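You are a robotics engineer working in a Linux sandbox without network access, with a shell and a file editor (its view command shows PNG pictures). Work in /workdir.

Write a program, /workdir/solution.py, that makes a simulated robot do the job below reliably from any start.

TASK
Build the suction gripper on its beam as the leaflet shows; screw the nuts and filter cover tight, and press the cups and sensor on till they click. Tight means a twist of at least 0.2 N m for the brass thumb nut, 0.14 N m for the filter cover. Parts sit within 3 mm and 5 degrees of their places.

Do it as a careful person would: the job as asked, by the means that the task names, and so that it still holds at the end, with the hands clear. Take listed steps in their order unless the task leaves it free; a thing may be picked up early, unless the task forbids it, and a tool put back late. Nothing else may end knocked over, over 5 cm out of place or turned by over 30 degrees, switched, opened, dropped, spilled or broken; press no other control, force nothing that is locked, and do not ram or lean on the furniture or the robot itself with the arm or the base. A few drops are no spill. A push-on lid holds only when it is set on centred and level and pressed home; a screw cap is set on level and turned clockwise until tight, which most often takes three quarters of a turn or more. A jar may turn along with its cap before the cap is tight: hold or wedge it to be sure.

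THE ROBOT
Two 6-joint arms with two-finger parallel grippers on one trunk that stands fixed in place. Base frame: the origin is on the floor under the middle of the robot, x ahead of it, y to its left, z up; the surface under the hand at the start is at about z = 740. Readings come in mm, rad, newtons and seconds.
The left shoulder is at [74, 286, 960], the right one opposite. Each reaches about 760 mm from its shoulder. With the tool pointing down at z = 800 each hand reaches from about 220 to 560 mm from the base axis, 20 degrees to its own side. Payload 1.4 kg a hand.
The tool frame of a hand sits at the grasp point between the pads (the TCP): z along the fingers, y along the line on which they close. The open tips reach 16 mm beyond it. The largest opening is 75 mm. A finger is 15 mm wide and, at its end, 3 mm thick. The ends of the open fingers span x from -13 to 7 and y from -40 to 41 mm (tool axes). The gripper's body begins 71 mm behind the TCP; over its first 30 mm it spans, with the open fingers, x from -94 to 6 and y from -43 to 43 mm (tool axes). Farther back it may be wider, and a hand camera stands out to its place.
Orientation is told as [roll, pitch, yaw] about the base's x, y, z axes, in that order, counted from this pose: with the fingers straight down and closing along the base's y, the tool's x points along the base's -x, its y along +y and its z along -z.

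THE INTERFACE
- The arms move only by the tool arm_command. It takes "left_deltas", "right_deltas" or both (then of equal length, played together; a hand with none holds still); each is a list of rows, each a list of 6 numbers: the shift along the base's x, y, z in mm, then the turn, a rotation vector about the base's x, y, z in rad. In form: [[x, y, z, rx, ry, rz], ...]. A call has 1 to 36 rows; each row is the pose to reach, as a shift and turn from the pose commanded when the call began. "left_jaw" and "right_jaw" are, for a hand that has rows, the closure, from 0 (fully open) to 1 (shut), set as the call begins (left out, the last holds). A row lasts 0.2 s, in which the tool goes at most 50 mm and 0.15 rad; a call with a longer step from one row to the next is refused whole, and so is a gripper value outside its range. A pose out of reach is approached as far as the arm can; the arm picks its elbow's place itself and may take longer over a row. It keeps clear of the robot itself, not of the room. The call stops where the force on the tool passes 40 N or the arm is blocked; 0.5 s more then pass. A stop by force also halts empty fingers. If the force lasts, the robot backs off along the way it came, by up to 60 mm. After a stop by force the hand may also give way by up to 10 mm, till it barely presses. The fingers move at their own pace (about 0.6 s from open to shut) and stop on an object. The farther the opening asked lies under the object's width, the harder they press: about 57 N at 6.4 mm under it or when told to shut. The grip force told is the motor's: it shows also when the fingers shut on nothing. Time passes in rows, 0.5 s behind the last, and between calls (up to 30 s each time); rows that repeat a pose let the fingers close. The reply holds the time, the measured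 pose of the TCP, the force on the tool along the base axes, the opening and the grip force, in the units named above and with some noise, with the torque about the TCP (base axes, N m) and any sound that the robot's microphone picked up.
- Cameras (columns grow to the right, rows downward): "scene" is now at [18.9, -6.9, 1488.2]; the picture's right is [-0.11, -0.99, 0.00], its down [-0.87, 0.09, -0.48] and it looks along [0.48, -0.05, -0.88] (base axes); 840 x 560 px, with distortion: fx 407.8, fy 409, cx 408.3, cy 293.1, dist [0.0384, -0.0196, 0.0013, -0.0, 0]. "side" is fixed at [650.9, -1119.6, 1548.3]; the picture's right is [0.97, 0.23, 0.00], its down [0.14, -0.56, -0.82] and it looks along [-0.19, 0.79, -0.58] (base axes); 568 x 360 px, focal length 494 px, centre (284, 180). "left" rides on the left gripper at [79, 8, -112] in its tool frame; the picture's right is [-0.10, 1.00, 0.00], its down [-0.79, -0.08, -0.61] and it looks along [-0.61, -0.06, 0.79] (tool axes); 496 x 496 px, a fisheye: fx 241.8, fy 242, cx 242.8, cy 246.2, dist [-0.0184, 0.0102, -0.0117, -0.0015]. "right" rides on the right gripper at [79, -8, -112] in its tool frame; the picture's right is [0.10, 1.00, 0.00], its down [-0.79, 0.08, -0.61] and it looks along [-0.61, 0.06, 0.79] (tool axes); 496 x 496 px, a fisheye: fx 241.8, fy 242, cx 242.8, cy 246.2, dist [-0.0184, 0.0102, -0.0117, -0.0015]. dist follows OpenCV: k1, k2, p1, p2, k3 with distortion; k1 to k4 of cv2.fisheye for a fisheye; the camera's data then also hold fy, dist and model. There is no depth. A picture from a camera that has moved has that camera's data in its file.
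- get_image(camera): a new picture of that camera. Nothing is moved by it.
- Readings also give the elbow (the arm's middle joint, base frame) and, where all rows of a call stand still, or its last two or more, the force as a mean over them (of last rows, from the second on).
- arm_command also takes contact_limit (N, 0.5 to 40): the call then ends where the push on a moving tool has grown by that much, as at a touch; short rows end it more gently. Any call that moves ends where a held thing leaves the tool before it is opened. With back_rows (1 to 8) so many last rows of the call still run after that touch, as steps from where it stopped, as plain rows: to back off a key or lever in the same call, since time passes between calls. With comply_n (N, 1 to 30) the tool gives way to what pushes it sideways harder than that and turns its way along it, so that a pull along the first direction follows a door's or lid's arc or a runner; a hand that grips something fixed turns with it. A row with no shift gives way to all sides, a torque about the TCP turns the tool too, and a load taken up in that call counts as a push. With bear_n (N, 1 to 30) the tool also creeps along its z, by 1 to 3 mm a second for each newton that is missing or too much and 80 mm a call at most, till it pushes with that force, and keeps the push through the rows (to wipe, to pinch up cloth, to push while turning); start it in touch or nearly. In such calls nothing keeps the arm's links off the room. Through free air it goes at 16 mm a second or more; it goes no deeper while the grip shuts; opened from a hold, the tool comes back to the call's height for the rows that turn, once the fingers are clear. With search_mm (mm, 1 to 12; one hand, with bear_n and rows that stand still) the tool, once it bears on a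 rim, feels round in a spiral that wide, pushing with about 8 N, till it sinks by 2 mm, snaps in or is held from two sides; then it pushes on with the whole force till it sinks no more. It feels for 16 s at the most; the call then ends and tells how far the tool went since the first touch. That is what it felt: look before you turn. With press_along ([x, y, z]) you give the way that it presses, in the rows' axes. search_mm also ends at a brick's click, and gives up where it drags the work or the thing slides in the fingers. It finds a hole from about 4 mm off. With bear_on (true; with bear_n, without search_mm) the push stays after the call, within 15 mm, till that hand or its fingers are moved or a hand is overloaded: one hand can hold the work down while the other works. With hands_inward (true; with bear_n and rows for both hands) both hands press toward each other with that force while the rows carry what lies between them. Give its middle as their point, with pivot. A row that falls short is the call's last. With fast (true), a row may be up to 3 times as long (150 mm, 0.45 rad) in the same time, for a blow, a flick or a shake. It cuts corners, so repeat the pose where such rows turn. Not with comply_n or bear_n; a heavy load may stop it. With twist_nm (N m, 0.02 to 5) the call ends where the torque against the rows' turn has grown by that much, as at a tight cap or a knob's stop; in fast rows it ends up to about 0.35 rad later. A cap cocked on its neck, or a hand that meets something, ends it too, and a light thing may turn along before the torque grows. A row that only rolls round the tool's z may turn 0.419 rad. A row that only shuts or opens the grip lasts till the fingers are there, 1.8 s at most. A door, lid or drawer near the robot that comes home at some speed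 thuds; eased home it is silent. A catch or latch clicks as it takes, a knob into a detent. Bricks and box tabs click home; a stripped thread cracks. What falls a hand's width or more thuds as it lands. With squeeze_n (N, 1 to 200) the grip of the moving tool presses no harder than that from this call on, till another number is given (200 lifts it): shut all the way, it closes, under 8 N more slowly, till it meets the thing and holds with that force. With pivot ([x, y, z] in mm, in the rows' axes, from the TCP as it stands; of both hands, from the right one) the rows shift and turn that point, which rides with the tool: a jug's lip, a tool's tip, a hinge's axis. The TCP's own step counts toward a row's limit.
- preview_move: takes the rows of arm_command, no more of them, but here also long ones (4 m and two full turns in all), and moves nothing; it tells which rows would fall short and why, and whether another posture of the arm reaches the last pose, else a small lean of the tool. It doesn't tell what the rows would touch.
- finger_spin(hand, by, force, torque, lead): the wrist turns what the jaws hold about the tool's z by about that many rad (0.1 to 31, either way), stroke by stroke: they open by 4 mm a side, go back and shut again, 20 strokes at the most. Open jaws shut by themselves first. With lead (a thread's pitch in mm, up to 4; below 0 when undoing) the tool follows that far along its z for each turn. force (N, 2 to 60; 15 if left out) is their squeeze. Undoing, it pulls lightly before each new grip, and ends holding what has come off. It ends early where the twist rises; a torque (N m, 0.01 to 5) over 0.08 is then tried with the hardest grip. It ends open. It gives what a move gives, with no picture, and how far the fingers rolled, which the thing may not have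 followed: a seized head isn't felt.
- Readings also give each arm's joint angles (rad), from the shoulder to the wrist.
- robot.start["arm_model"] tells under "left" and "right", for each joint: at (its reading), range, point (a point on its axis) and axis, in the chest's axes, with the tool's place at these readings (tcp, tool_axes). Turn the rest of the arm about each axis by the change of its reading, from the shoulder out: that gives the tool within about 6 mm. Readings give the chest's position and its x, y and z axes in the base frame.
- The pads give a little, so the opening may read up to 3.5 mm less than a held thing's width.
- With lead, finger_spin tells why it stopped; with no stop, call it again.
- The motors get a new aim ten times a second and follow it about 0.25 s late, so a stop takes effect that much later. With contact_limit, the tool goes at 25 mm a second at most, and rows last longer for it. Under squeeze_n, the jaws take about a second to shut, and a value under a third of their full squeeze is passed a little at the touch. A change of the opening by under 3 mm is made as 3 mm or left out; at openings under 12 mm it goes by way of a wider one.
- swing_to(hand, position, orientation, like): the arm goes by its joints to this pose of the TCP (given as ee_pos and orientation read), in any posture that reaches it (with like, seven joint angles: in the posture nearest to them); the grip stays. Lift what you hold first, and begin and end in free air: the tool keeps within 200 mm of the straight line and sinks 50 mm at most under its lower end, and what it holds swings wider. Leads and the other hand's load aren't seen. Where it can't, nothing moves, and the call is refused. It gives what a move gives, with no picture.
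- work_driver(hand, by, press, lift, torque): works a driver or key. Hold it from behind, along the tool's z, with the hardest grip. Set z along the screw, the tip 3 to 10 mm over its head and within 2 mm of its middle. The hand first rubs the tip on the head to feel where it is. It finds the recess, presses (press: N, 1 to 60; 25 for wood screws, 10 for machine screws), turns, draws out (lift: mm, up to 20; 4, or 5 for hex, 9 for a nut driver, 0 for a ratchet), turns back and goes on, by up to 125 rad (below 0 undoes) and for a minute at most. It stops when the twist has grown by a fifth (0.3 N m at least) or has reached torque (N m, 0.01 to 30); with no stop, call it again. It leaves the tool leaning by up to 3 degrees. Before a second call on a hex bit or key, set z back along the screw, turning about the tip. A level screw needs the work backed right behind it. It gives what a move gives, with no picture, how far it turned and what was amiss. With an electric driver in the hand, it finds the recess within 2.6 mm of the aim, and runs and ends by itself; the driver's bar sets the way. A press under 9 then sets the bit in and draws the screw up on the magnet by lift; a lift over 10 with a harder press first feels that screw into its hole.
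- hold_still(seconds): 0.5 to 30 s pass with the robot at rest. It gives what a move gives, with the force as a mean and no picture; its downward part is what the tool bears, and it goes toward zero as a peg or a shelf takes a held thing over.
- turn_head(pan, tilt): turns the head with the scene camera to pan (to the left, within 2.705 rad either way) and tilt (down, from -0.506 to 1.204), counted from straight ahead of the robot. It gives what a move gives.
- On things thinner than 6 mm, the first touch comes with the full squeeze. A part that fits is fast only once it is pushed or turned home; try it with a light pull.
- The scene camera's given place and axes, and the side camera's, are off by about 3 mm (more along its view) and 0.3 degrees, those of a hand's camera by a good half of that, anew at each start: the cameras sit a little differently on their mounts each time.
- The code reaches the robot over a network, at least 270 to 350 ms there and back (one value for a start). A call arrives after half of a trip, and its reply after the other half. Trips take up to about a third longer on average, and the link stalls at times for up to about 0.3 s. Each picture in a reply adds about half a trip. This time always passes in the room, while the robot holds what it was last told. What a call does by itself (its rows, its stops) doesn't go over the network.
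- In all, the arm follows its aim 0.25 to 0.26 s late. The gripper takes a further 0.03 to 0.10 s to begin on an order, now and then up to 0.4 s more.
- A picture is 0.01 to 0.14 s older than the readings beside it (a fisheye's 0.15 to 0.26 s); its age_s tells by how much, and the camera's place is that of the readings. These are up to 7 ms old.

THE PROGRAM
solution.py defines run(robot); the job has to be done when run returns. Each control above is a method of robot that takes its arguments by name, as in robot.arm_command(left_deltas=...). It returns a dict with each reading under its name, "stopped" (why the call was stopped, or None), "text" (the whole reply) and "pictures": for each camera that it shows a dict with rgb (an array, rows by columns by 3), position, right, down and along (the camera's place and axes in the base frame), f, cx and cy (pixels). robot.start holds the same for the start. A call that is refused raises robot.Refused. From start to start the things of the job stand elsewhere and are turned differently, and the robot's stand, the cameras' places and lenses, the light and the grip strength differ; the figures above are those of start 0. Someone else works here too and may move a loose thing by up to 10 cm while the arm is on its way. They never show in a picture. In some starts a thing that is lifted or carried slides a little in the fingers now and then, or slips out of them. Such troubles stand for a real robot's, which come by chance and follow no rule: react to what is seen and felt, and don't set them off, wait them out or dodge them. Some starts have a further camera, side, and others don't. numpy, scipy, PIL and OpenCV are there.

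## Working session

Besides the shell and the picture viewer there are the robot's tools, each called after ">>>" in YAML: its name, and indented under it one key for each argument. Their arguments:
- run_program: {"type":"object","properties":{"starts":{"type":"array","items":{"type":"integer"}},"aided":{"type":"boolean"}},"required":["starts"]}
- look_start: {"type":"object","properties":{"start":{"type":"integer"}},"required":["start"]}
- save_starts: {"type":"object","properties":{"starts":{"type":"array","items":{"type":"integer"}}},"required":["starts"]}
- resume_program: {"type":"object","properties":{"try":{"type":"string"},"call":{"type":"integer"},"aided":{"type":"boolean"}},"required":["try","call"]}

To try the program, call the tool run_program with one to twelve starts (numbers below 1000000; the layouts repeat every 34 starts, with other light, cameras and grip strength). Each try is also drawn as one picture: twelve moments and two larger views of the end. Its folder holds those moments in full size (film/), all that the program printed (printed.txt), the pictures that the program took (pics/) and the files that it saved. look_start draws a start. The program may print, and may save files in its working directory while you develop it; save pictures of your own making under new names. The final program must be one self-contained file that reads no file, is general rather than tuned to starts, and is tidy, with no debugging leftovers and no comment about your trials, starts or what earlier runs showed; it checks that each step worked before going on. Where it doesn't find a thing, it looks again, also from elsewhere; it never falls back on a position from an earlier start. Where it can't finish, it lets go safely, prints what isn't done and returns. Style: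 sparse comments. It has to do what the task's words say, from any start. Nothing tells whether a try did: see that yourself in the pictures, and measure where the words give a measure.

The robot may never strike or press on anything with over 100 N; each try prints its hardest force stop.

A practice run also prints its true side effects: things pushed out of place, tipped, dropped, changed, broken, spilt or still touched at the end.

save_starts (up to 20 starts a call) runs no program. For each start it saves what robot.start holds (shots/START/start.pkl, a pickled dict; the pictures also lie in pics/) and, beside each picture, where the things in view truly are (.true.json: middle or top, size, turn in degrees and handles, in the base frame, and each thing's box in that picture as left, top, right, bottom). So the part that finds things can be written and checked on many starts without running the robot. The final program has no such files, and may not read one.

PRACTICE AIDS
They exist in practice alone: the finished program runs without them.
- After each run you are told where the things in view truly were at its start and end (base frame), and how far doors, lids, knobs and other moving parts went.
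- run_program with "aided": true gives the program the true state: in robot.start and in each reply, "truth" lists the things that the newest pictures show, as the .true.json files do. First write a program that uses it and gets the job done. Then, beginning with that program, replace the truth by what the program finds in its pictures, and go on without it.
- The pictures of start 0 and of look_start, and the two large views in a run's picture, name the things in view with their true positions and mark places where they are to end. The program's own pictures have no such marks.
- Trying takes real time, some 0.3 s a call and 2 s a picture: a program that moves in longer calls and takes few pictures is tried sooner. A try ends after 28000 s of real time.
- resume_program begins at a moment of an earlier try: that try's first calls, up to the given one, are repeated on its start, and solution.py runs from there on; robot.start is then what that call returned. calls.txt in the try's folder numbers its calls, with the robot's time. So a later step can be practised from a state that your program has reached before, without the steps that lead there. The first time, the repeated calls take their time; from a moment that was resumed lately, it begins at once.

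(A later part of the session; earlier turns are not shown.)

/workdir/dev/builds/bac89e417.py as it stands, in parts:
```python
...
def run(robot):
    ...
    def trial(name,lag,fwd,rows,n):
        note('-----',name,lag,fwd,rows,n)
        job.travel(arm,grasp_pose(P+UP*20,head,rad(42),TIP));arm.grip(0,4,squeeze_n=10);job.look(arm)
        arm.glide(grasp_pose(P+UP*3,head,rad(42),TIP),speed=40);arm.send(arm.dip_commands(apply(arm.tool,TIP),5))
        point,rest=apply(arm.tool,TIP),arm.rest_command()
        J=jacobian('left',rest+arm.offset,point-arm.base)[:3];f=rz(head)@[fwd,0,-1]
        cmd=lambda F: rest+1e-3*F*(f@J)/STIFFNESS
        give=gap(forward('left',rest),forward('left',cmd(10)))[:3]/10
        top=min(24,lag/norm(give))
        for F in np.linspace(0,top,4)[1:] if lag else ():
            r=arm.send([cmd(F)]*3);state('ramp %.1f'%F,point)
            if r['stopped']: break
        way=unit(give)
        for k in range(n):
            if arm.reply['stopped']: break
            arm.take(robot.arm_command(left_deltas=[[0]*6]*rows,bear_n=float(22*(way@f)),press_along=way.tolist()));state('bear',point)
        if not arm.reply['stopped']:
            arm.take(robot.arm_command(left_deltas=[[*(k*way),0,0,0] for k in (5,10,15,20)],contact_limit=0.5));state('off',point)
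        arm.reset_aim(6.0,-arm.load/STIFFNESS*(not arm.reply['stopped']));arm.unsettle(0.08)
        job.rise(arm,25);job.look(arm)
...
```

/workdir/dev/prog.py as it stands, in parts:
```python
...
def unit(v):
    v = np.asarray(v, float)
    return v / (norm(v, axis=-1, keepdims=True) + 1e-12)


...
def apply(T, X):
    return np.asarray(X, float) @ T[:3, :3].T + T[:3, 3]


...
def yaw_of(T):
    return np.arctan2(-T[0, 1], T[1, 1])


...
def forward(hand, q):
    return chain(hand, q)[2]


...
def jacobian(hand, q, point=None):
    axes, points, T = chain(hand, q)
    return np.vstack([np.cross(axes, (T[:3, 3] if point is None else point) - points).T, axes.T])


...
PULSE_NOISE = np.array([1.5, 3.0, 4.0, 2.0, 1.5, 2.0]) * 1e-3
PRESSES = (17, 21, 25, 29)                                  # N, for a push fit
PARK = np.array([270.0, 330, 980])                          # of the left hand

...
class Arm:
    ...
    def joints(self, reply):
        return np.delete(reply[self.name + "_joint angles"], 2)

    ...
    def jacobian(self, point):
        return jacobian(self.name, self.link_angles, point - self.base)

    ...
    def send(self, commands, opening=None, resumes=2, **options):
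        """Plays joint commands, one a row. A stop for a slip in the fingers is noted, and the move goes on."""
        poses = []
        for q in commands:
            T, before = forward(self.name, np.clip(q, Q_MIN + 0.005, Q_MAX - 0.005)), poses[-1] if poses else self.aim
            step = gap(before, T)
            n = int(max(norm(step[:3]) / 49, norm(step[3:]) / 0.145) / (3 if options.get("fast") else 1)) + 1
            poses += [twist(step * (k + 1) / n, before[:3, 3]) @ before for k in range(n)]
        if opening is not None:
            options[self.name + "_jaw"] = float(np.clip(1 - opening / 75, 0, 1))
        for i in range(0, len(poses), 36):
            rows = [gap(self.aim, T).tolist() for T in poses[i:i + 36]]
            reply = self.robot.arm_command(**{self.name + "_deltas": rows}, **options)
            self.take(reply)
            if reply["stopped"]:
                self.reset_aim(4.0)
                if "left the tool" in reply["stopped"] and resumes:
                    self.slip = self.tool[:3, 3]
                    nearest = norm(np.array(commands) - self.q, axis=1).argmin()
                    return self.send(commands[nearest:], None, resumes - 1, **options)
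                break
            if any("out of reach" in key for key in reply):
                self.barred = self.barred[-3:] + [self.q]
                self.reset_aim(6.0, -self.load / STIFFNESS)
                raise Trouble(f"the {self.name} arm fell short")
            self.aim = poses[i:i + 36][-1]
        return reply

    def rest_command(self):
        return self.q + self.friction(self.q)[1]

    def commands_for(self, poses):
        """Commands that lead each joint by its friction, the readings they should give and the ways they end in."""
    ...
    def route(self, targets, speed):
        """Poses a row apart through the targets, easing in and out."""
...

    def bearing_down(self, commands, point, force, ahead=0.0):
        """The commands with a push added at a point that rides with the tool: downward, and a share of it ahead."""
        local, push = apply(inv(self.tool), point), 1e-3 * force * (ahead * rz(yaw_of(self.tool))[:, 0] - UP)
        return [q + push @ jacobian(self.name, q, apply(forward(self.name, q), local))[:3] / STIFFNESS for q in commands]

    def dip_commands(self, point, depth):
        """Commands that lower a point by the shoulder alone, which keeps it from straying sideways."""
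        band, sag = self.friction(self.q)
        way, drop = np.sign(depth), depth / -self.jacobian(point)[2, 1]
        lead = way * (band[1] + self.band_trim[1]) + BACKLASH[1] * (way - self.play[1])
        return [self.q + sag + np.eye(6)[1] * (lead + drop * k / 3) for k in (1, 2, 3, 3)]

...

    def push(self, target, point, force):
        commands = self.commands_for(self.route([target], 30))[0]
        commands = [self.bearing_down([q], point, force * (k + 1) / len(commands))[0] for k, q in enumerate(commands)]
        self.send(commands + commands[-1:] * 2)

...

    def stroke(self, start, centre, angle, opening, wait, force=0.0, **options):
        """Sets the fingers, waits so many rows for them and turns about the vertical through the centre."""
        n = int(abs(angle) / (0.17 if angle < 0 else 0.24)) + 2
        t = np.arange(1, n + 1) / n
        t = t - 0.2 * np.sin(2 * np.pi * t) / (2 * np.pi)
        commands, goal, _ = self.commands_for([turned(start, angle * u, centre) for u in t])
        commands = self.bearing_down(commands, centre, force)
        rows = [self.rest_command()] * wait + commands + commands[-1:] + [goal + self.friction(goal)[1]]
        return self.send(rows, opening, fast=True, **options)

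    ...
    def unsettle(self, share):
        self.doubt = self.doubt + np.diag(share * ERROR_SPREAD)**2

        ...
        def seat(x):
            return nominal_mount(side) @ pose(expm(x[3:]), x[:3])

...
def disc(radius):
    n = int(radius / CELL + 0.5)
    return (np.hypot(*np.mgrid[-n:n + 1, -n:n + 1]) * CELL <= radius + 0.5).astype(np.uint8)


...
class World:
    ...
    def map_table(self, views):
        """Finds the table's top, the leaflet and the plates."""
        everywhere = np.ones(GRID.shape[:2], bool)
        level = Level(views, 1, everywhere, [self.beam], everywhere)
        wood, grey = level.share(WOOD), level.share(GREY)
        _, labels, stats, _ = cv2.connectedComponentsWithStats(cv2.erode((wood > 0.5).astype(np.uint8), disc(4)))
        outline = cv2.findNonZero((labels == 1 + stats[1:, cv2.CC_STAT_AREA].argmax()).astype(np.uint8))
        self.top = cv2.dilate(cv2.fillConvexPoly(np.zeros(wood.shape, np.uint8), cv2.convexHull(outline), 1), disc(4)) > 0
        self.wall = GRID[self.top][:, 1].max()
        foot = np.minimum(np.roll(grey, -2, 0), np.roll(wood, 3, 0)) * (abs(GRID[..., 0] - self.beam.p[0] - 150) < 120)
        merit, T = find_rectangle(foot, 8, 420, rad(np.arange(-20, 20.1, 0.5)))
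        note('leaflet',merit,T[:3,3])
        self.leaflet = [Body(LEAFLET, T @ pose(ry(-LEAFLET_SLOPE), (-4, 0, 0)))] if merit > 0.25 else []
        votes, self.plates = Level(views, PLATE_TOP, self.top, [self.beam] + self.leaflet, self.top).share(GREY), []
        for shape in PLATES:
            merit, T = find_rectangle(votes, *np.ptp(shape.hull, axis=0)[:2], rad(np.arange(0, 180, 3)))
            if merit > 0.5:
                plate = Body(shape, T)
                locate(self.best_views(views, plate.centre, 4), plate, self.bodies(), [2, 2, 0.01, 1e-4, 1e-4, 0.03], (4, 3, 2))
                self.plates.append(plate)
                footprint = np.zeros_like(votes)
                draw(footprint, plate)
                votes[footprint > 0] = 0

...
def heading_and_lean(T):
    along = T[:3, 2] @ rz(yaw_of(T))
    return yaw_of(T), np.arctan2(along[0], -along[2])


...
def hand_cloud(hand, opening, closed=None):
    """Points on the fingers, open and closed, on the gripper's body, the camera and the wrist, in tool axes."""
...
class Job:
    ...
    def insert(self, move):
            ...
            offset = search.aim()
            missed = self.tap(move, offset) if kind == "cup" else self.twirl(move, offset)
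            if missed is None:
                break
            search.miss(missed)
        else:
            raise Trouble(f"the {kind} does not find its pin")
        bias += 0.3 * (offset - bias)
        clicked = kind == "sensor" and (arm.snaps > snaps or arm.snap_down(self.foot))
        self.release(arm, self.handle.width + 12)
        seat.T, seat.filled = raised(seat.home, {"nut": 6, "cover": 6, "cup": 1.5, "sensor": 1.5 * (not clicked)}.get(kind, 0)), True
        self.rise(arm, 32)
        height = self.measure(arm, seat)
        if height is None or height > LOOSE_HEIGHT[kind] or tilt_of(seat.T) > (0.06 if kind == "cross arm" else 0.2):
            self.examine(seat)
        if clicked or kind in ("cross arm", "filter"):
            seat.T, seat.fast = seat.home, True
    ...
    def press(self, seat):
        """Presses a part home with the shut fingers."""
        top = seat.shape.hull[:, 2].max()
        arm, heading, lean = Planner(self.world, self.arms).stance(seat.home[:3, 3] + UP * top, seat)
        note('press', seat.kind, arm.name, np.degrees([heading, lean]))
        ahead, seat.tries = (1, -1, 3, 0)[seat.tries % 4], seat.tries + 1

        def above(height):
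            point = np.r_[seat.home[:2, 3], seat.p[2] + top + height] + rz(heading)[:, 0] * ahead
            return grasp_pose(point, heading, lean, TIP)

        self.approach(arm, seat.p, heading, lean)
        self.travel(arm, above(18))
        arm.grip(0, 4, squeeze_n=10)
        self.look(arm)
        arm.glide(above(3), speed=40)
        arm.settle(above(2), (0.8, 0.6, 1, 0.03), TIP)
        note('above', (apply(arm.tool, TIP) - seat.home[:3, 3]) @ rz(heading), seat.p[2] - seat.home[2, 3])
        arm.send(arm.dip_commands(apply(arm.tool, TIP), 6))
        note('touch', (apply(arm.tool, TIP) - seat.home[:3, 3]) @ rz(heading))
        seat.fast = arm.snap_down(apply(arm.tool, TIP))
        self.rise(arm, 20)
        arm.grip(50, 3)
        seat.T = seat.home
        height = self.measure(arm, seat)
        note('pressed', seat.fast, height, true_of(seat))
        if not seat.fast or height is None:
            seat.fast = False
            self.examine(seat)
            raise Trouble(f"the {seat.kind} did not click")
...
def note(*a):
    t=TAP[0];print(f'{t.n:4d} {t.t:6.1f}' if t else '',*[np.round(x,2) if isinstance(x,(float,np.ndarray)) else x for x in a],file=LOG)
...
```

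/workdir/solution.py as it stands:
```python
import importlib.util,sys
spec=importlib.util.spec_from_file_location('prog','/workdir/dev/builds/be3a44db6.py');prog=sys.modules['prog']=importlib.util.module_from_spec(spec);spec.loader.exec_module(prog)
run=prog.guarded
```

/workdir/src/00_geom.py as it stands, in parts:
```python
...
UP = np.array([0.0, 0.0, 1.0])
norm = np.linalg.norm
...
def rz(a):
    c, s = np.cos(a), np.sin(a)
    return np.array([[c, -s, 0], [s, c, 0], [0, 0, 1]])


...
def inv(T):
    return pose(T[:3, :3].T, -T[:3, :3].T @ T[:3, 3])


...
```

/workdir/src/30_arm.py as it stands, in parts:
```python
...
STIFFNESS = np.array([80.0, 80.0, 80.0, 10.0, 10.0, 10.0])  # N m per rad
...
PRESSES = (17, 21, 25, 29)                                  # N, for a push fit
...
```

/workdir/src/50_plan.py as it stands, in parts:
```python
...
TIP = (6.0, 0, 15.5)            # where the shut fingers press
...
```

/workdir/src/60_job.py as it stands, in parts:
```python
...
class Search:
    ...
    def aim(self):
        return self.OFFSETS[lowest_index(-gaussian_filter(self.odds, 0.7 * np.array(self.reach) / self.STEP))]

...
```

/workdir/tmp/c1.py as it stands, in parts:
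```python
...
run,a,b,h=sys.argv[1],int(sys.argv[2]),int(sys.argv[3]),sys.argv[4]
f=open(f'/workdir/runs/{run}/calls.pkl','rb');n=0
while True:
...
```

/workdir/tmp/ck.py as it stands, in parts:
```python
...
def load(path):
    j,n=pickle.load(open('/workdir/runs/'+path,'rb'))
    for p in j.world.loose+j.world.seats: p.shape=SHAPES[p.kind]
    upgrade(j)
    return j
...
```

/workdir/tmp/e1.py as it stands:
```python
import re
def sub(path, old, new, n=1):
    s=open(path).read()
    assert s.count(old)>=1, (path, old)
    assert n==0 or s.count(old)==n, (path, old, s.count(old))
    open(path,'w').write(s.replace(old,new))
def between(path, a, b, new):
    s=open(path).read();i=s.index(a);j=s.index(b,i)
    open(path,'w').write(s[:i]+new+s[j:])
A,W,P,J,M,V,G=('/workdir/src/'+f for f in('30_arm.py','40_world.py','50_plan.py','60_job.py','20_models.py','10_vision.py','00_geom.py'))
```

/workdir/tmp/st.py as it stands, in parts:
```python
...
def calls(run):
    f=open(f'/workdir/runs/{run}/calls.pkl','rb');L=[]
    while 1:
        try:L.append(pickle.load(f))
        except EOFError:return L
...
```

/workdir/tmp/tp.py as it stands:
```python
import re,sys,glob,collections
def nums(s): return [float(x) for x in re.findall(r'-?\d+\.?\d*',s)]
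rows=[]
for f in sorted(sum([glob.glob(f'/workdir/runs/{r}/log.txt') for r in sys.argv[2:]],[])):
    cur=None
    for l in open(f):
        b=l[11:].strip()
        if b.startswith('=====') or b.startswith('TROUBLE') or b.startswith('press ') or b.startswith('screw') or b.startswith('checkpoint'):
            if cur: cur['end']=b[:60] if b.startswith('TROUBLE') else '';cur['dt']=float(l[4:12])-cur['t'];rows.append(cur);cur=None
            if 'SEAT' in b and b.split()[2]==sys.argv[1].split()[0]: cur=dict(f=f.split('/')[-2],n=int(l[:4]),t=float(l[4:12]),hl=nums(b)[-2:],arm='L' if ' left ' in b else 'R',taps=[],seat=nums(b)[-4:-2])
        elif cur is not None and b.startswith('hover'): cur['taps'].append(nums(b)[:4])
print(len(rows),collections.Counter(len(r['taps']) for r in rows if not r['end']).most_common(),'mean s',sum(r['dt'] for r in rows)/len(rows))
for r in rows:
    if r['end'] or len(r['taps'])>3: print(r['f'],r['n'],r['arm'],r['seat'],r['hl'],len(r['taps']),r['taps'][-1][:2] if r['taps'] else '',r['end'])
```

```bash
cd /workdir; python3 tmp/tp.py cross "04[35]_*" | cut -c1-200 | tail -30; grep -nE "hover|twirl|push|read|TROUBLE|!" runs/045_start17/log.txt | head -60 | cut -c1-170
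```

```text
69 [(1, 52), (3, 7)] mean s 57.54202898550725
043_start21 59 R [547.0, -77.0] [-0.0, 25.0] 0  TROUBLE Moved('a part nearby has been moved')
043_start21 73 R [547.0, -77.0] [-0.0, 25.0] 0  TROUBLE Moved('a part nearby has been moved')
043_start29 74 R [497.0, -164.0] [-0.0, 20.0] 0  TROUBLE Moved('a part nearby has been moved')
043_start44 37 R [445.0, -74.0] [-0.0, 20.0] 0  TROUBLE Moved('a part nearby has been moved')
043_start57 87 L [596.0, 122.0] [-0.0, 30.0] 0  TROUBLE Moved('a part nearby has been moved')
043_start57 119 R [595.0, -63.0] [-0.0, 35.0] 0  TROUBLE Moved('the cross arm is not in the fingers')
045_start17 37 L [501.0, 30.0] [-0.0, 20.0] 10 [3.25, -1.12] TROUBLE Trouble('the cross arm does not find its pin')
045_start17 195 R [501.0, 30.0] [-0.0, 30.0] 0  TROUBLE Moved('a part nearby has been moved')
045_start27 43 R [490.0, -159.0] [-0.0, 20.0] 0  TROUBLE Moved('the cross arm is not in the fingers')
045_start3 37 R [499.0, -11.0] [-0.0, 25.0] 0  TROUBLE Trouble('the right arm fell short')
57:  59  140.5 hover [1.25 0.  ] [-0.92  1.45 25.8 ] [ 0.01 -0.09] [([493.0, 26.0, 824.0], 1, -90.0, [800.0, 849.0])]
58:  60  145.1 read [-1.08  0.53 23.8 ]
61:  61  145.1 twirl cross arm [ 0.01  1.55 24.07] 0.45 [ 4.12 -3.28  2.8 ] 21.1 [([493.0, 26.0, 823.0], 1, -90.0, [798.0, 847.0])]
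64:  74  164.4 hover [2.5 0. ] [ 3.06  0.14 26.51] [ 0.2  -0.02] [([496.0, 23.0, 825.0], 1, -90.0, [801.0, 850.0])]
65:  75  169.1 read [-0.03  1.3  14.44]
68:  76  169.1 twirl cross arm [-1.45  1.51 13.1 ] 1.04 [ 5.93 -4.67 -1.5 ] 21.1 [([492.0, 24.0, 811.0], 0, -90.0, [787.0, 835.0])]
69:  77  171.4 push [-3.63  0.35  9.65] [ 3.58 -2.62  2.28]
70:  78  173.5 push [-2.81  0.2   7.85] [-0.86 -1.64 12.33]
71:  79  175.3 push [-3.16  0.39  6.65] [-0.66 -0.83 14.98]
72:  80  177.1 push [-3.46  0.33  5.68] [-0.63 -0.73 19.34]
76:  81  177.1 twirl cross arm [-0.42  0.66 12.28] 0.05 [-0.63 -0.73 19.34] 21.1 [([493.0, 24.0, 810.0], 1, -90.0, [786.0, 835.0])]
79:  94  197.2 hover [-0.5  0. ] [-1.76  0.69 25.4 ] [ 0.92 -0.29] [([493.0, 23.0, 822.0], 0, -90.0, [798.0, 846.0])]
80:  95  201.9 read [-2.47  2.11 17.67]
83:  96  201.9 twirl cross arm [-3.63  3.16 15.26] 0.79 [ 5.82 -3.07 -0.2 ] 21.1 [([492.0, 24.0, 811.0], 1, -90.0, [786.0, 835.0])]
86: 103  212.6 hover [3.38 0.  ] [ 3.49 -0.26 26.4 ] [0.07 0.13] [([500.0, 22.0, 823.0], 1, -91.0, [798.0, 847.0])]
87: 104  217.3 read [ 2.58  1.56 25.28]
90: 105  217.3 twirl cross arm [ 3.76  1.5  26.2 ] 0.19 [ 4.52 -3.47  2.6 ] 21.1 [([499.0, 23.0, 823.0], 1, -90.0, [798.0, 847.0])]
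93: 113  229.3 hover [0.5 0. ] [ 0.81  0.22 26.36] [0.76 0.62] [([496.0, 22.0, 823.0], 1, -90.0, [799.0, 847.0])]
94: 114  234.0 read [ 0.63  2.12 26.61]
97: 115  234.0 twirl cross arm [ 0.48  1.95 26.42] 0.27 [ 4.92 -3.17  1.1 ] 21.1 [([495.0, 23.0, 823.0], 1, -90.0, [798.0, 847.0])]
100: 128  253.8 hover [5. 0.] [ 5.25 -0.25 27.51] [0.6 0.7] [([500.0, 22.0, 823.0], 1, -89.0, [798.0, 847.0])]
101: 129  258.4 read [ 2.71  0.06 26.04]
104: 130  258.4 twirl cross arm [ 4.69  1.23 26.44] 0.31 [ 2.11 -1.99  0.9 ] 21.1 [([500.0, 24.0, 823.0], 0, -90.0, [799.0, 846.0])]
107: 140  273.5 hover [ 1.5  -1.25] [ 1.57 -1.34 25.98] [0.34 0.95] [([496.0, 21.0, 823.0], 1, -91.0, [799.0, 847.0])]
108: 141  278.1 read [ 2.64  0.81 26.35]
111: 142  278.1 twirl cross arm [ 1.91  1.   25.84] 0.17 [ 3.32 -3.88  4.1 ] 21.1 [([496.0, 22.0, 823.0], 1, -90.0, [798.0, 847.0])]
114: 155  297.5 hover [1.5  1.38] [ 2.71  3.41 27.44] [-0.12 -0.1 ] [([497.0, 26.0, 823.0], 2, -89.0, [798.0, 848.0])]
115: 156  302.3 read [ 2.67  1.66 26.65]
118: 157  302.3 twirl cross arm [ 2.41  1.83 25.19] 0.16 [ 1.11 -1.09  0.6 ] 21.1 [([496.0, 25.0, 823.0], 1, -90.0, [798.0, 847.0])]
121: 166  315.6 hover [-2.  0.] [-1.67 -0.24 25.87] [ 0.2  -0.16] [([492.0, 22.0, 823.0], 1, -90.0, [799.0, 848.0])]
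122: 167  320.2 read [-0.96  1.97 24.74]
125: 168  320.2 twirl cross arm [-1.56  1.05 24.57] 0.29 [ 4.82 -2.87  1.7 ] 21.1 [([492.0, 22.0, 822.0], 1, -90.0, [798.0, 846.0])]
128: 181  340.0 hover [ 3.25 -1.12] [ 4.43 -1.6  27.77] [-0.23 -0.14] [([498.0, 22.0, 825.0], 0, -90.0, [801.0, 848.0])]
129: 182  344.7 read [ 2.12  0.01 24.22]
132: 183  344.7 twirl cross arm [ 2.42  0.01 24.41] 0.34 [ 4.73 -4.77  3.5 ] 21.1 [([496.0, 23.0, 822.0], 0, -90.0, [799.0, 846.0])]
133: 184  347.0 TROUBLE Trouble('the cross arm does not find its pin')
149: 200  378.4 TROUBLE Moved('a part nearby has been moved')
166: 231  446.5 hover [1.25 0.  ] [ 1.21  0.02 27.2 ] [ 0.04 -0.4 ] [([493.0, 25.0, 826.0], 0, -89.0, [802.0, 850.0])]
167: 232  451.1 read [-0.59 -0.65 12.31]
170: 233  451.1 twirl cross arm [-0.86 -0.43 12.37] 0.75 [-3.08 -3.92 -1.7 ] 21.1 [([492.0, 23.0, 811.0], 0, -90.0, [787.0, 834.0])]
171: 234  453.5 push [-1.02 -1.18 10.14] [3.54 3.89 2.64]
172: 235  455.5 push [-0.38 -0.54  9.98] [-2.36 -0.8  10.78]
173: 236  457.7 push [-0.55 -0.46 -2.4 ] [-1.1  -1.42 10.44]
174: 236  457.7 push [-0.55 -0.46 -2.4 ] [-1.1  -1.42 10.44]
177: 237  457.7 twirl cross arm [-0.47 -0.3  -0.47] 0.71 [-1.1  -1.42 10.44] 21.1 [([492.0, 24.0, 798.0], 0, -90.0, [775.0, 822.0])]
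193: 260  500.8 hover [1.25 0.  ] [ 0.88  0.06 13.61] [ 0.11 -0.33] [([494.0, 23.0, 816.0], 1, -52.0, [809.0, 824.0])]
194: 261  505.5 read [-2.08 -1.86  4.57]
197: 262  505.5 twirl nut [-1.4  -0.19  6.37] 0.3 [-3.66 -2.82  1.3 ] 24.5 [([493.0, 24.0, 809.0], 0, -57.0, [802.0, 816.0])]
237: 332  750.6    ! stopped=stopped in row 10 (right hand): the torque grew by the amount asked; the commanded pose is now the measured one stopped in row 10 (right hand
275: 381  829.8 hover [0. 0.] [-0.27 -0.19] [ 1.11 -0.2  13.24] [-0.51  1.  ] [([549.0, 23.0, 838.0], 0, 6.0, [827.0, 849.0])]
288: 397  853.6    ! heard=snap
300: 414  882.3    ! stopped=stopped in row 3 (right hand): the held thing left the tool; the commanded pose is now the measured one stopped in row 3 (right hand)=the hel
301: 417  886.8    ! stopped=stopped in row 4 (right hand): the held thing left the tool; the commanded pose is now the measured one stopped in row 4 (right hand)=the hel
318: 437  915.0 hover [0. 0.] [0.03 0.18] [ 1.57  0.25 13.16] [-2.12  0.4 ] [([437.0, 24.0, 836.0], 3, -87.0, [824.0, 848.0])]
344: 479  985.9    ! heard=snap
```

```bash
cd /workdir/tmp; cat > e50.py <<'E'
from e1 import *
# press
sub(A,'PRESSES = (17, 21, 25, 29)                                  # N, for a push fit\n',
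 'PRESSES = ((19, 0.1), (23, 0.1), (25, 0.25), (28, 0), (28, 0.35), (32, 0.15))    # N, and the share that goes outward\n')
between(A,'    def bearing_down(','    def dip_commands','''    def bearing_down(self, commands, point, force, aside=0.0):
        """The commands with a push added at a point that rides with the tool: downward, and a share of it aside."""
        local, push = apply(inv(self.tool), point), 1e-3 * force * (aside - UP)
        return [q + push @ jacobian(self.name, q, apply(forward(self.name, q), local))[:3] / STIFFNESS for q in commands]

''')
between(A,'    def push(self','    def stroke(','''    def push(self, targets, point, force):
        commands = self.commands_for(self.route(targets, 30))[0]
        commands = [self.bearing_down([q], point, force * (k + 1) / len(commands))[0] for k, q in enumerate(commands)]
        self.send(commands + commands[-1:] * 2)

    def snap_down(self, point, outward):
        """Presses down at a point ever harder, following it as it yields outward. Returns whether a snap was heard."""
        rest, before, local = self.rest_command(), self.snaps, apply(inv(self.tool), point)
        ahead = rz(yaw_of(self.tool))[:, 0]
        for force, share in PRESSES:
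            # Each press rises and falls within one call, since a call must not end far from its aim.
            levels = force * np.array([0.25, 0.5, 0.75, 1, 1, 1, 1, 1, 0.65, 0.3, 0.1, 0.1])
            reply = self.send([self.bearing_down([rest], point, f, 0.05 * ahead + share * outward)[0] for f in levels], resumes=0)
            if reply["stopped"]:
                self.send([rest] * 3, resumes=0)
            note('  force', force, share, (apply(self.tool, local) - point) @ rz(yaw_of(self.tool)), self.force @ rz(yaw_of(self.tool)))
            if self.snaps > before or "its limit" in str(reply["stopped"]) or norm(apply(self.tool, local) - point) > 11:
                break
        self.unsettle(0.08)
        return self.snaps > before

''')
sub(J,'arm.snap_down(self.foot))','arm.snap_down(self.foot, rz(move.end_heading)[:, 0]))')
sub(J,'        seat.fast = arm.snap_down(apply(arm.tool, TIP))\n','''        outward = unit((seat.p - seat.parent.p) * [1, 1, 0]) if seat.kind == "cup" else rz(heading)[:, 0]
        seat.fast = arm.snap_down(apply(arm.tool, TIP), outward)
''')
sub(J,'(1, -1, 3, 0)[seat.tries % 4]','(0.5, -1, 2, -2)[seat.tries % 4]')
# table
sub(W,'''        self.top = cv2.dilate(cv2.fillConvexPoly(np.zeros(wood.shape, np.uint8), cv2.convexHull(outline), 1), disc(4)) > 0
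''','''        outline = np.round(cv2.boxPoints(cv2.minAreaRect(outline))).astype(np.int32)
        self.top = cv2.dilate(cv2.fillConvexPoly(np.zeros(wood.shape, np.uint8), outline, 1), disc(4)) > 0
''')
E
python3 e50.py; cat t1.py; sed -n 1,409p ../src/10_vision.py | grep -n "def \|^class "
```

```text
from ck import *
import glob
for d in sorted(glob.glob('/workdir/runs/04[23]*')):
    f=min(glob.glob(d+'/ck/*.pkl'),key=lambda f:int(f.split('/')[-1][:-4]))
    j=load(f[len('/workdir/runs/'):]);w=j.world
    pts=GRID[w.top]
    h=cv2.convexHull(pts.astype(np.float32))[:,0];print(d[-12:],cv2.approxPolyDP(h,12,True)[:,0].round().astype(int).tolist(),w.wall)
12:def corners(x, y, z):
16:class Box:
17:    def __init__(self, paint, x, y, z):
33:    def edges(self, eye):
36:    def hit(self, eye, D):
44:    def distance(self, X):
49:class Cone:
52:    def __init__(self, paint, xy, z0, z1, r0, r1=None):
62:    def edges(self, eye):
78:    def hit(self, eye, D):
97:    def distance(self, X):
104:class Shape:
105:    def __init__(self, solids):
110:    def edges(self, eye):
114:    def distance(self, X):
118:class Body:
121:    def __init__(self, shape, T):
125:    def p(self):
129:    def centre(self):
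132:    def edges(self, eye):
136:    def moved(self, D):
140:def rays_near(solid, eye, D):
146:def shading(paint, normals, up):
153:def cast(bodies, eye, D):
176:class Lens:
177:    def __init__(self, picture):
184:    def project(self, X):
200:    def rays(self, uv):
209:    def across(self, M, points, tangents):
215:def balanced(rgb):
226:def sample(image, uv):
231:def subdued(c):
235:def gauge(a, b):
245:def match(image, uv, normals, gauges, reach):
262:class Fit:
265:    def __init__(self, x, centre, info=None, score=0.0, count=0.0):
270:class View:
271:    def __init__(self, picture, camera=None):
283:    def eye(self):
286:    def displaced(self, D):
292:    def project(self, X):
295:    def rays(self, uv):
298:    def shows(self, X):
302:    def balance(self, centre):
315:    def hide(self, corners, margin=2):
323:    def outline(self, bodies, others):
341:    def merits(self, outline, X, width):
348:    def slide(self, bodies, others, reach):
356:    def scatter(self, bodies, others, spread, centre, count):
366:    def fit(self, bodies, others, spread, reaches=(4, 3, 2, 2), centre=None, start=None, room=False):
398:def locate(views, body, others, spread, reaches):
```

```bash
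cd /workdir; sed -n 95,409p src/10_vision.py
```

```text
        return t, N

    def distance(self, X):
        X = X - self.base
        side = np.hypot(X[:, 0], X[:, 1]) - self.r0 - self.slope * np.clip(X[:, 2], 0, self.h)
        end = np.maximum(-X[:, 2], X[:, 2] - self.h)
        return np.hypot(np.maximum(side, 0), np.maximum(end, 0)) + np.minimum(np.maximum(side, end), 0)


class Shape:
    def __init__(self, solids):
        self.solids, self.hull = solids, np.vstack([s.hull for s in solids])
        self.centre = (self.hull.min(0) + self.hull.max(0)) / 2
        self.radius = norm(self.hull - self.centre, axis=1).max() + 0.5

    def edges(self, eye):
        points, tangents = zip(*(s.edges(eye) for s in self.solids))
        return np.vstack(points), np.vstack(tangents)

    def distance(self, X):
        return np.min([s.distance(X) for s in self.solids], 0)


class Body:
    """A shape at a pose."""

    def __init__(self, shape, T):
        self.shape, self.T = shape, T

    @property
    def p(self):
        return self.T[:3, 3]

    @property
    def centre(self):
        return apply(self.T, self.shape.centre)

    def edges(self, eye):
        P, G = self.shape.edges(apply(inv(self.T), eye))
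        return apply(self.T, P), G @ self.T[:3, :3].T

    def moved(self, D):
        return Body(self.shape, D @ self.T)


def rays_near(solid, eye, D):
    v = solid.centre - eye
    spare = v @ v - solid.radius**2
    return np.flatnonzero(D @ v > np.sqrt(spare) - 1e-6) if spare > 0 else np.arange(len(D))


def shading(paint, normals, up):
    """Brightness of a paint; some show no steady edges between their faces, and a lying filter has dark ends."""
    if paint == "white" and abs(up[2]) < 0.7:
        return 1.0 - 0.5 * abs(normals[:, 2])
    return EVEN.get(paint, 0.68 + 0.32 * (normals @ up))


def cast(bodies, eye, D):
    """Depth and expected colour along rays, and the index of the body met (-1: table, -2: bare steel)."""
    depth = np.where(D[:, 2] < -1e-3, (TABLE_SEEN - eye[2]) / np.minimum(D[:, 2], -1e-3), 1e5)
    colour = np.tile(np.array(COLOUR["table"], float), (len(D), 1))
    who = np.full(len(D), -1)
    for i, body in enumerate(bodies):
        R = body.T[:3, :3]
        o, local = (eye - body.p) @ R, D @ R
        near = rays_near(body.shape, o, local)
        local = local[near]
        for solid in body.shape.solids if len(near) else ():
            k = rays_near(solid, o, local)
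            if len(k):
                t, N = solid.hit(o, local[k])
                front = t < depth[near[k]]
                k = near[k[front]]
                depth[k], who[k] = t[front], -2 if solid.paint == "steel" else i
                colour[k] = np.outer(shading(solid.paint, N[front], R[2]), COLOUR[solid.paint])
    return depth, colour, who


# ---------------------------------------------------------------- pictures

class Lens:
    def __init__(self, picture):
        self.f = np.array([picture["f"], picture.get("fy", picture["f"])])
        self.c = np.array([picture["cx"], picture["cy"]])
        self.dist = np.r_[picture.get("dist", []), np.zeros(5)][:5]
        self.fisheye = picture.get("model") == "fisheye"
        self.size = np.array(picture["rgb"].shape[1::-1])

    def project(self, X):
        x, y, z, d = X[..., 0], X[..., 1], X[..., 2], self.dist
        if self.fisheye:
            r = np.hypot(x, y) + 1e-9
            t = np.minimum(np.arctan2(r, z), 1.3)
            t2 = t * t
            k = t * (1 + t2 * (d[0] + t2 * (d[1] + t2 * (d[2] + t2 * d[3])))) / r
            u, v = x * k, y * k
        else:
            u, v = x / np.maximum(z, 1e-3), y / np.maximum(z, 1e-3)
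            r2 = np.minimum(u * u + v * v, 2.0)
            k = 1 + r2 * (d[0] + r2 * (d[1] + r2 * d[4]))
            u, v = (u * k + 2 * d[2] * u * v + d[3] * (r2 + 2 * u * u),
                    v * k + d[2] * (r2 + 2 * v * v) + 2 * d[3] * u * v)
        return np.stack([u, v], -1) * self.f + self.c

    def rays(self, uv):
        uv = np.asarray(uv, float)
        a = (uv - self.c) / self.f
        for _ in range(5):
            t = norm(a, axis=-1, keepdims=True) + 1e-9
            D = np.concatenate([a * np.sin(t) / t, np.cos(t)] if self.fisheye else [a, 0 * t + 1], -1)
            a = a + (uv - self.project(D)) / self.f
        return unit(D)

    def across(self, M, points, tangents):
        """Image points of edge samples under the pose M, and their image normals."""
        uv = self.project(apply(M, points))
        return uv, unit(self.project(apply(M, points + 0.1 * tangents)) - uv) @ [[0, 1], [-1, 0]]


def balanced(rgb):
    """The picture scaled so that the table top has its usual colour."""
    image = rgb.astype(np.float32)
    r, g, b = cv2.split(cv2.blur(image, (5, 5)))
    top = (r > 1.08 * b) & (r < 1.9 * b) & (g > 0.8 * r) & (g < 1.08 * r) & (g > 45)
    if top.sum() > 500:
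        top &= g >= np.percentile(g[top], 40)
        image *= (np.array(COLOUR["table"]) / np.median(image[top], 0)).astype(np.float32)
    return image


def sample(image, uv):
    uv = uv.astype(np.float32)
    return cv2.remap(image, uv[..., 0], uv[..., 1], cv2.INTER_LINEAR, borderMode=cv2.BORDER_REPLICATE)


def subdued(c):
    return c - 0.55 * c.mean(-1, keepdims=True)


def gauge(a, b):
    """Colour weights under which the step from a to b reads 1; blind to shade beside a strong colour."""
    sat_a, sat_b = (np.ptp(c, axis=1) / c.max(1) for c in (a, b))
    pale, step = unit(np.where((sat_a > sat_b)[:, None], b, a)), b - a
    hue = step - pale * (step * pale).sum(1, keepdims=True)
    strong = (np.maximum(sat_a, sat_b) > 0.5) & (norm(hue, axis=1) > 8)
    d = unit(np.where(strong[:, None], hue + 0.08 * step, subdued(subdued(step))))
    return d / np.maximum((d * step).sum(1, keepdims=True), 1)


def match(image, uv, normals, gauges, reach):
    """Offset of the likeliest edge along each normal, and its quality."""
    s = np.arange(-reach - 1, reach + 1.05, 0.5)
    line = uv[:, None] + s[None, :, None] * normals[:, None]
    along = (normals @ [[0, -1], [1, 0]])[:, None]
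    v = np.einsum("nsc,nc->ns", sum(sample(image, line + k * along) for k in (-1, 0, 1)) / 3, gauges)
    s, slope = s[2:-2], 0.8 * (v[:, 4:] - v[:, :-4] + 2 * (v[:, 3:-1] - v[:, 1:-3]))
    quality = np.minimum(slope, 1.0) - 0.25 * np.clip(slope - 2, 0, 2)
    peak = np.zeros(slope.shape, bool)
    peak[:, 1:-1] = (slope[:, 1:-1] >= slope[:, :-2]) & (slope[:, 1:-1] > slope[:, 2:]) & (quality[:, 1:-1] > 0.15)
    merit = peak * np.sqrt(np.maximum(quality, 0)) * np.exp(-0.5 * (s / (0.7 * reach))**2)
    i, j = np.arange(len(uv)), np.clip(merit.argmax(1), 1, len(s) - 2)
    left, mid, right = slope[i, j - 1], slope[i, j], slope[i, j + 1]
    offset = s[j] + 0.5 * np.clip(0.5 * (left - right) / np.minimum(left - 2 * mid + right, -1e-6), -0.5, 0.5)
    return offset, np.where(merit[i, j] > 0, np.clip(quality[i, j] * 1.5, 0, 1), 0)


class Fit:
    """Result of an edge fit: the twist x about a centre, as a pose D, and the picture's information on it."""

    def __init__(self, x, centre, info=None, score=0.0, count=0.0):
        self.x, self.D, self.score, self.count = x, twist(x, centre), score, count
        self.info = np.zeros((6, 6)) if info is None else info


class View:
    def __init__(self, picture, camera=None):
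        self.lens, self.image = Lens(picture), balanced(picture["rgb"])
        U, _, V = np.linalg.svd(np.c_[picture["right"], picture["down"], picture["along"]])
        self.told = pose(U @ V, picture["position"])
        self.C = self.told if camera is None else camera
        free = np.zeros(self.image.shape[:2], np.uint8)
        free[4:-4, 4:-4] = 1
        if self.lens.fisheye:
            free &= cv2.circle(0 * free, tuple(int(n) for n in self.lens.size // 2), int(self.lens.size[0] / 2), 1, -1)
        self.free = free

    @property
    def eye(self):
        return self.C[:3, 3]

    def displaced(self, D):
        """The view as it would be if the whole room were moved by D."""
        view = copy.copy(self)
        view.C = inv(D) @ self.C
        return view

    def project(self, X):
        return self.lens.project(apply(inv(self.C), X))

    def rays(self, uv):
        return self.lens.rays(uv) @ self.C[:3, :3].T

    def shows(self, X):
        ij = np.clip(np.round(self.project(X)).astype(int), 0, self.lens.size - 1)
        return (self.free[ij[..., 1], ij[..., 0]] > 0) & ((X - self.eye) @ self.C[:3, 2] > 0)

    def balance(self, centre):
        """Scales the colours again, by the table top round a point."""
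        P = centre + corners(range(-240, 91, 10), range(-420, 421, 10), [0])
        P = P[self.shows(P) & (norm(P - self.eye, axis=1) < 450)]
        if len(P) > 150:
            c = sample(cv2.blur(self.image, (3, 3)), self.project(P)[None])[0] + 1
            warmth = np.log(c[:, 0] / c[:, 2])
            keep = (warmth > 0.12) & (warmth < 0.7) & (c[:, 1] > 0.8 * c[:, 0]) & (c[:, 1] > 70)
            if keep.sum() > 80:
                c = c[keep]
                gain = np.array(COLOUR["table"]) / np.median(c / c[:, 1:2], 0) / np.percentile(c[:, 1], 70)
                self.image *= gain.astype(np.float32)

    def hide(self, corners, margin=2):
        """Leaves out what lies behind the convex hull of these points."""
        t = np.linspace(0, 1, 5)[:, None, None, None]
        uv = self.project((corners[:, None] * t + corners[None] * (1 - t)).reshape(-1, 3))
        hull = cv2.convexHull(np.round(np.clip(uv, -5000, 5000)).astype(np.int32))
        cv2.fillConvexPoly(self.free, hull, 0)
        cv2.polylines(self.free, [hull], True, 0, 2 * margin)

    def outline(self, bodies, others):
        """Visible edge samples of the bodies: points, tangents, colour gauges and weights."""
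        P, G = map(np.vstack, zip(*(body.edges(self.eye) for body in bodies)))
        seen = self.shows(P)
        P, G = P[seen], G[seen]
        P[:, 2] = np.maximum(P[:, 2], TABLE_SEEN)
        uv, far = self.project(P), norm(P - self.eye, axis=1)
        along = (self.project(P + 0.1 * G) - uv) * 10
        n, span = unit(along) @ [[0, 1], [-1, 0]], norm(along, axis=1)
        D = np.vstack([unit(P - self.eye)] + [self.rays(uv + k * n) for k in (-0.3, 0.3, -2.2, 2.2)])
        depth, colour, who = cast(bodies + others, self.eye, D)
        depth, colour, shiny = depth.reshape(5, -1), colour.reshape(5, -1, 3), who.reshape(5, -1) == -2
        g = gauge(colour[1], colour[2])
        clutter = np.maximum(abs(((colour[3] - colour[1]) * g).sum(1)), abs(((colour[4] - colour[2]) * g).sum(1)))
        ok = ((depth[0] > far - 0.3) & (norm(subdued(colour[2] - colour[1]), axis=1) > 14) & (clutter < 0.7)
              & ~shiny[1] & ~shiny[2] & (span * far / self.lens.f[0] > 0.25))
        return P[ok], G[ok], g[ok], np.minimum(span[ok] * 1.2, 1.0)

    def merits(self, outline, X, width):
        """How well the picture's edges suit an outline with its points at each of the places X."""
        P, G, gauges, weight = outline
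        uv, n = self.project(X), width * self.lens.across(inv(self.C), P, G)[1]
        step = ((sample(self.image, uv + n) - sample(self.image, uv - n)) * gauges).sum(2)
        return (np.clip(step, -0.2, 0.7) * self.shows(X)) @ weight

    def slide(self, bodies, others, reach):
        """The shift along the first body's y, and toward the eye, that suits the cross edges best."""
        outline, way = self.outline(bodies, others), bodies[0].T[:3, 1]
        outline = [a[abs(outline[1] @ way) < 0.9] for a in outline]
        nearer = unit(np.cross(way, np.cross(self.eye - bodies[0].centre, way)))
        shifts = corners(range(-reach, reach + 1), range(-12, 13, 3), [0])[:, :2] @ [way, nearer]
        return shifts[self.merits(outline, outline[0] + shifts[:, None], 1.3).argmax()] if outline[3].sum() > 12 else 0 * way

    def scatter(self, bodies, others, spread, centre, count):
        """The most promising of many twists drawn from the spread."""
        outline, random = self.outline(bodies, others), np.random.default_rng(0)
        keep = random.random(len(outline[3])) < outline[3] * 130 / max(outline[3].sum(), 1)
        if keep.sum() < 20:
            return []
        outline, x = [a[keep] for a in outline], random.multivariate_normal(np.zeros(6), spread, 2500)
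        X = (outline[0] - centre) @ Rotation.from_rotvec(-x[:, 3:]).as_matrix() + (centre + x[:, :3])[:, None]
        return x[np.argsort(-self.merits(outline, X.astype(np.float32), 1.7))[:count]]

    def fit(self, bodies, others, spread, reaches=(4, 3, 2, 2), centre=None, start=None, room=False):
        """Moves the bodies, or the room with them, till their edges lie on the picture's; spread is the prior on that twist."""
        centre = bodies[0].p if centre is None else centre
        spread = np.asarray(spread, float)
        prior = np.diag(spread**-2.0) if spread.ndim == 1 else np.linalg.inv(spread)
        x = np.zeros(6) if start is None else np.array(start, float)
        W, drawn = inv(self.C), None
        for reach in reaches:
            D = twist(x, centre)
            if drawn is None or abs(self.lens.project(apply(W @ D, P)) - drawn).max() > 2.5:
                view, now = (self.displaced(D), bodies) if room else (self, [b.moved(D) for b in bodies])
                P, G, gauges, weight = view.outline(now, others)
                if len(P) < 8:
                    return Fit(x, centre)
                drawn, slop = view.project(P), np.hypot(1, 0.45 * self.lens.f[0] / norm(P - view.eye, axis=1))
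                if not room:
                    P, G = apply(inv(D), P), G @ D[:3, :3]
            uv, n = self.lens.across(W @ D, P, G)
            offset, quality = match(self.image, uv, n, gauges, reach)
            steps = np.diag([1e-2] * 3 + [1e-4] * 3)
            J = np.stack([((self.lens.project(apply(W @ twist(x + e, centre), P)) - uv) * n).sum(1) / e.sum()
                          for e in steps], 1)
            scale, dx = np.maximum(0.3 * reach, 0.55 * slop), np.zeros(6)
            for _ in range(4):
                w = quality * weight / (1 + ((offset - J @ dx) / scale)**2)**2 / (1.6 * np.maximum(1, scale))**2
                info = (J.T * w) @ J
                dx = np.linalg.solve(info + prior, (J.T * w) @ offset - prior @ x)
            x = x + dx
        agree = quality * np.exp(-0.5 * ((offset - J @ dx) / (0.64 * slop))**2)
        return Fit(x, centre, info, float(weight @ agree / weight.sum()), float(weight.sum()))


def locate(views, body, others, spread, reaches):
    """Fits a body in one view after another. Returns the mean score."""
    doubt, noise = np.diag(np.square(spread)), np.diag(np.minimum(spread, [1.5, 1.5, 1.0, 0.015, 0.015, 0.015])**2)
    scores = []
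    for view in views:
        S = doubt + noise
        fit = view.fit([body], others, S, reaches, body.centre)
        W = np.linalg.inv(S)
        body.T = twist(doubt @ W @ fit.x, body.centre) @ body.T
        doubt = doubt - doubt @ (W - W @ np.linalg.solve(fit.info + W, W)) @ doubt
        scores.append((fit.score * fit.count, fit.count))
    return sum(s for s, _ in scores) / (sum(n for _, n in scores) + 5)
```

```bash
cd /workdir; python3 build.py dev >/dev/null; cat tmp/ck.py; cat > tmp/fs.py <<'E'
from ck import *
import glob,re
# for every reply: distance of hand cloud to platform; list those flagged out of reach, and the closest fine ones
rows=[]
for d in sorted(glob.glob('/workdir/runs/04[235]_*')):
    f=open(d+'/calls.pkl','rb');n=0
    while True:
        try: name,kw,r=pickle.load(f)
        except Exception: break
        if name=='arm_command':
            h='left' if 'left_deltas' in kw else 'right'
            q=np.delete(r[h+'_joint angles'],2);T=forward(h,q)
            if T[0,3]<340:
                C=hand_cloud(h,40);X=apply(T,C)
                dx=X[:,0]-168;dz=X[:,2]-865
                dist=np.hypot(np.maximum(dx,0),np.maximum(dz,0))+np.minimum(np.maximum(dx,dz),0)
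                k=dist.argmin();bad=[str(v) for kk,v in r.items() if 'out of reach' in kk]
                rows.append((dist[k],d[-11:],n,h,C[k].round(),X[k].round(),T[:3,3].round(),np.degrees(heading_and_lean(T)).round(),np.degrees(q).round(),re.sub('.*\(','',bad[0])[:60] if bad else ''))
        n+=1
pickle.dump(rows,open('/tmp/fs.pkl','wb'))
seen=set()
for r in rows:
    if r[-1] and (r[1],r[2]//60) not in seen: seen.add((r[1],r[2]//60));print(round(r[0]),*r[1:])
print()
seen=set()
for r in sorted(rows,key=lambda r:r[0]):
    if not r[-1] and (r[1],r[2]//60) not in seen and len(seen)<22: seen.add((r[1],r[2]//60));print(round(r[0]),*r[1:])
E
cd tmp; python3 fs.py
```

```text
import sys,pickle;sys.path.insert(0,'/workdir/dev');import prog;from prog import *
sys.modules['prog']=prog
def load(path):
    j,n=pickle.load(open('/workdir/runs/'+path,'rb'))
    for p in j.world.loose+j.world.seats: p.shape=SHAPES[p.kind]
    upgrade(j)
    return j
def upgrade(j):
    if hasattr(prog,'upgrade_job'): prog.upgrade_job(j)
def showholds(P,p,rel=None):
    for h in P.holds(p,rel or Relief(P.world,p)):
        i,k=lowest_index(h.costs);print('   ',h.arm.name,h.handle.point,h.handle.axis,h.handle.lift,h.opening,round(np.degrees(wrap(h.headings[i]))),round(np.degrees(LEANS[k])),h.costs[i,k].round(1))
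-2 043_start14 862 left [ 103.   -2. -122.] [166. 142. 813.] [278.  42. 758.] [-41.  30.] [ 50.  23. 139. -12.  92.   8.] row 2: the arm would meet the robot's body; short by 6.0 mm 
0 043_start22 1558 right [  88.    3. -103.] [ 168. -165.  858.] [ 255. -133.  759.] [21.  3.] [ 38.  25. 131.  21.  90.  16.] row 2: the arm would meet the robot's body; short by 3.0 mm 
2 043_start22 1634 right [  95.    3. -113.] [170. -63. 863.] [281. -19. 776.] [21. 14.] [ 50.  30. 116.  21.  94.  29.] row 3: the arm would meet the robot's body; short by 4.0 mm 
-2 043_start29 1724 right [ 103.    2. -122.] [ 163. -216.  863.] [233. -93. 790.] [61. 23.] [ 48.   8. 145.   5.  84. -11.] row 4: the arm would meet the robot's body; short by 10.0 mm
4 043_start44 592 right [-3. 22. 16.] [172.  94. 783.] [195. 107. 792.] [151.  51.] [ 58.  46.  91.  45.  39. -95.] row 2: the arm would meet the robot's body; short by 4.0 mm 
3 043_start44 600 right [-3. 22. 16.] [171.  94. 782.] [194. 106. 790.] [151.  51.] [ 58.  46.  91.  45.  39. -95.] row 1: the arm would meet the robot's body; short by 6.0 mm 
8 043_start44 680 left [ -5. -22.  13.] [176. 115. 868.] [192.  98. 880.] [-157.   19.] [  54.   -2.  129.   56.   72. -104.] row 6: the arm would meet the robot's body; short by 8.0 mm 
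-1 /045_start3 42 right [ 100.  -22. -122.] [167.  30. 843.] [314.  37. 782.] [-7. 27.] [ 57.  36. 105.  23. 112.  62.] row 2: the arm would meet the robot's body; short by 7.0 mm 

-2 043_start22 1559 right [  88.    3. -103.] [ 166. -167.  860.] [ 251. -135.  759.] [21.  2.] [ 38.  25. 131.  22.  90.  16.] 
-2 043_start44 720 left [ 13. -44. -69.] [166.  60. 843.] [192.  97. 773.] [-30.  -8.] [ 52.  28. 124.  36.  88.  21.] 
-2 043_start14 864 left [ 103.   -2. -122.] [166. 143. 842.] [277.  45. 782.] [-41.  28.] [ 50.  18. 137.  -3.  92.   8.] 
-2 043_start29 1727 right [ 103.    2. -122.] [ 163. -216.  863.] [233. -93. 790.] [61. 23.] [ 48.   8. 145.   5.  84. -11.] 
-1 043_start22 1367 right [ 103.    2. -122.] [ 167. -355.  859.] [ 263. -271.  763.] [43. 13.] [ 10.   9. 153.   7.  84. -33.] 
1 /045_start3 44 right [ 100.  -22. -122.] [169.  32. 843.] [316.  40. 783.] [-7. 28.] [ 57.  36. 105.  22. 112.  62.] 
1 /043_start3 1181 right [ 103.    2. -122.] [ 169. -306.  860.] [ 301. -284.  774.] [10. 17.] [  3.  10. 148.   5.  88.  -6.] 
1 /043_start5 1679 right [ 103.    2. -122.] [ 163. -361.  866.] [ 283. -312.  772.] [23. 14.] [ -2.   9. 149.   9.  85. -25.] 
2 /043_start5 1680 right [ 103.    2. -122.] [ 163. -361.  867.] [ 283. -312.  773.] [23. 14.] [ -2.   9. 149.   9.  85. -25.] 
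2 043_start22 1635 right [ 103.    2. -122.] [166. -66. 867.] [287. -16. 776.] [21. 15.] [ 50.  30. 116.  20.  95.  29.] 
2 /043_start3 1662 right [ 103.    2. -122.] [ 170. -324.  858.] [ 257. -232.  760.] [48. 12.] [ 21.  10. 152.   7.  85. -27.] 
2 043_start44 605 right [-3. 22. 16.] [170.  93. 782.] [193. 105. 790.] [151.  51.] [ 58.  46.  91.  46.  39. -95.] 
3 043_start22 1743 right [-94.  44. -69.] [ 171. -105.  853.] [ 253. -135.  764.] [126.  16.] [ 40.  16. 142.  17.  75. -85.] 
3 043_start44 718 left [ 12. -39. -59.] [171.  65. 863.] [195.  98. 804.] [-30.  -7.] [ 51.  23. 122.  42.  88.  21.] 
3 043_start44 544 left [ 12. -39. -62.] [171.  71. 863.] [194. 105. 802.] [-22.  -4.] [ 50.  19. 128.  37.  89.  28.] 
4 /043_start3 51 right [ 100.  -22. -122.] [172.  31. 849.] [313.  39. 775.] [-8. 22.] [ 55.  38. 103.  25. 108.  62.] 
5 043_start14 1217 right [ 103.    2. -122.] [ 173. -180.  850.] [ 311. -154.  775.] [11. 22.] [ 31.  15. 141.   3.  96.  19.] 
5 043_start33 89 left [ 103.   -2. -122.] [172. 368. 869.] [297. 360. 770.] [-7. 12.] [-11.  14. 143.  11.  90. -19.] 
7 043_start33 178 left [ 13. -44. -69.] [175.  43. 850.] [204.  79. 781.] [-25.  -2.] [ 52.  25. 124.  33.  90.  27.] 
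8 043_start33 180 left [ 13. -44. -69.] [176.  43. 850.] [204.  78. 781.] [-25.  -2.] [ 52.  25. 124.  33.  90.  27.] 
8 /043_start3 166 left [ 103.   -2. -122.] [176. 285. 864.] [295. 236. 770.] [-23.  14.] [ 15.  13. 144.   9.  87.  -8.] 
8 042_start19 418 left [ 103.   -2. -122.] [176. 305. 863.] [295. 243. 776.] [-29.  17.] [ 14.   9. 148.   6.  86. -15.] /workdir/tmp/fs.py:18: SyntaxWarning: invalid escape sequence '\('
  rows.append((dist[k],d[-11:],n,h,C[k].round(),X[k].round(),T[:3,3].round(),np.degrees(heading_and_lean(T)).round(),np.degrees(q).round(),re.sub('.*\(','',bad[0])[:60] if bad else ''))
```

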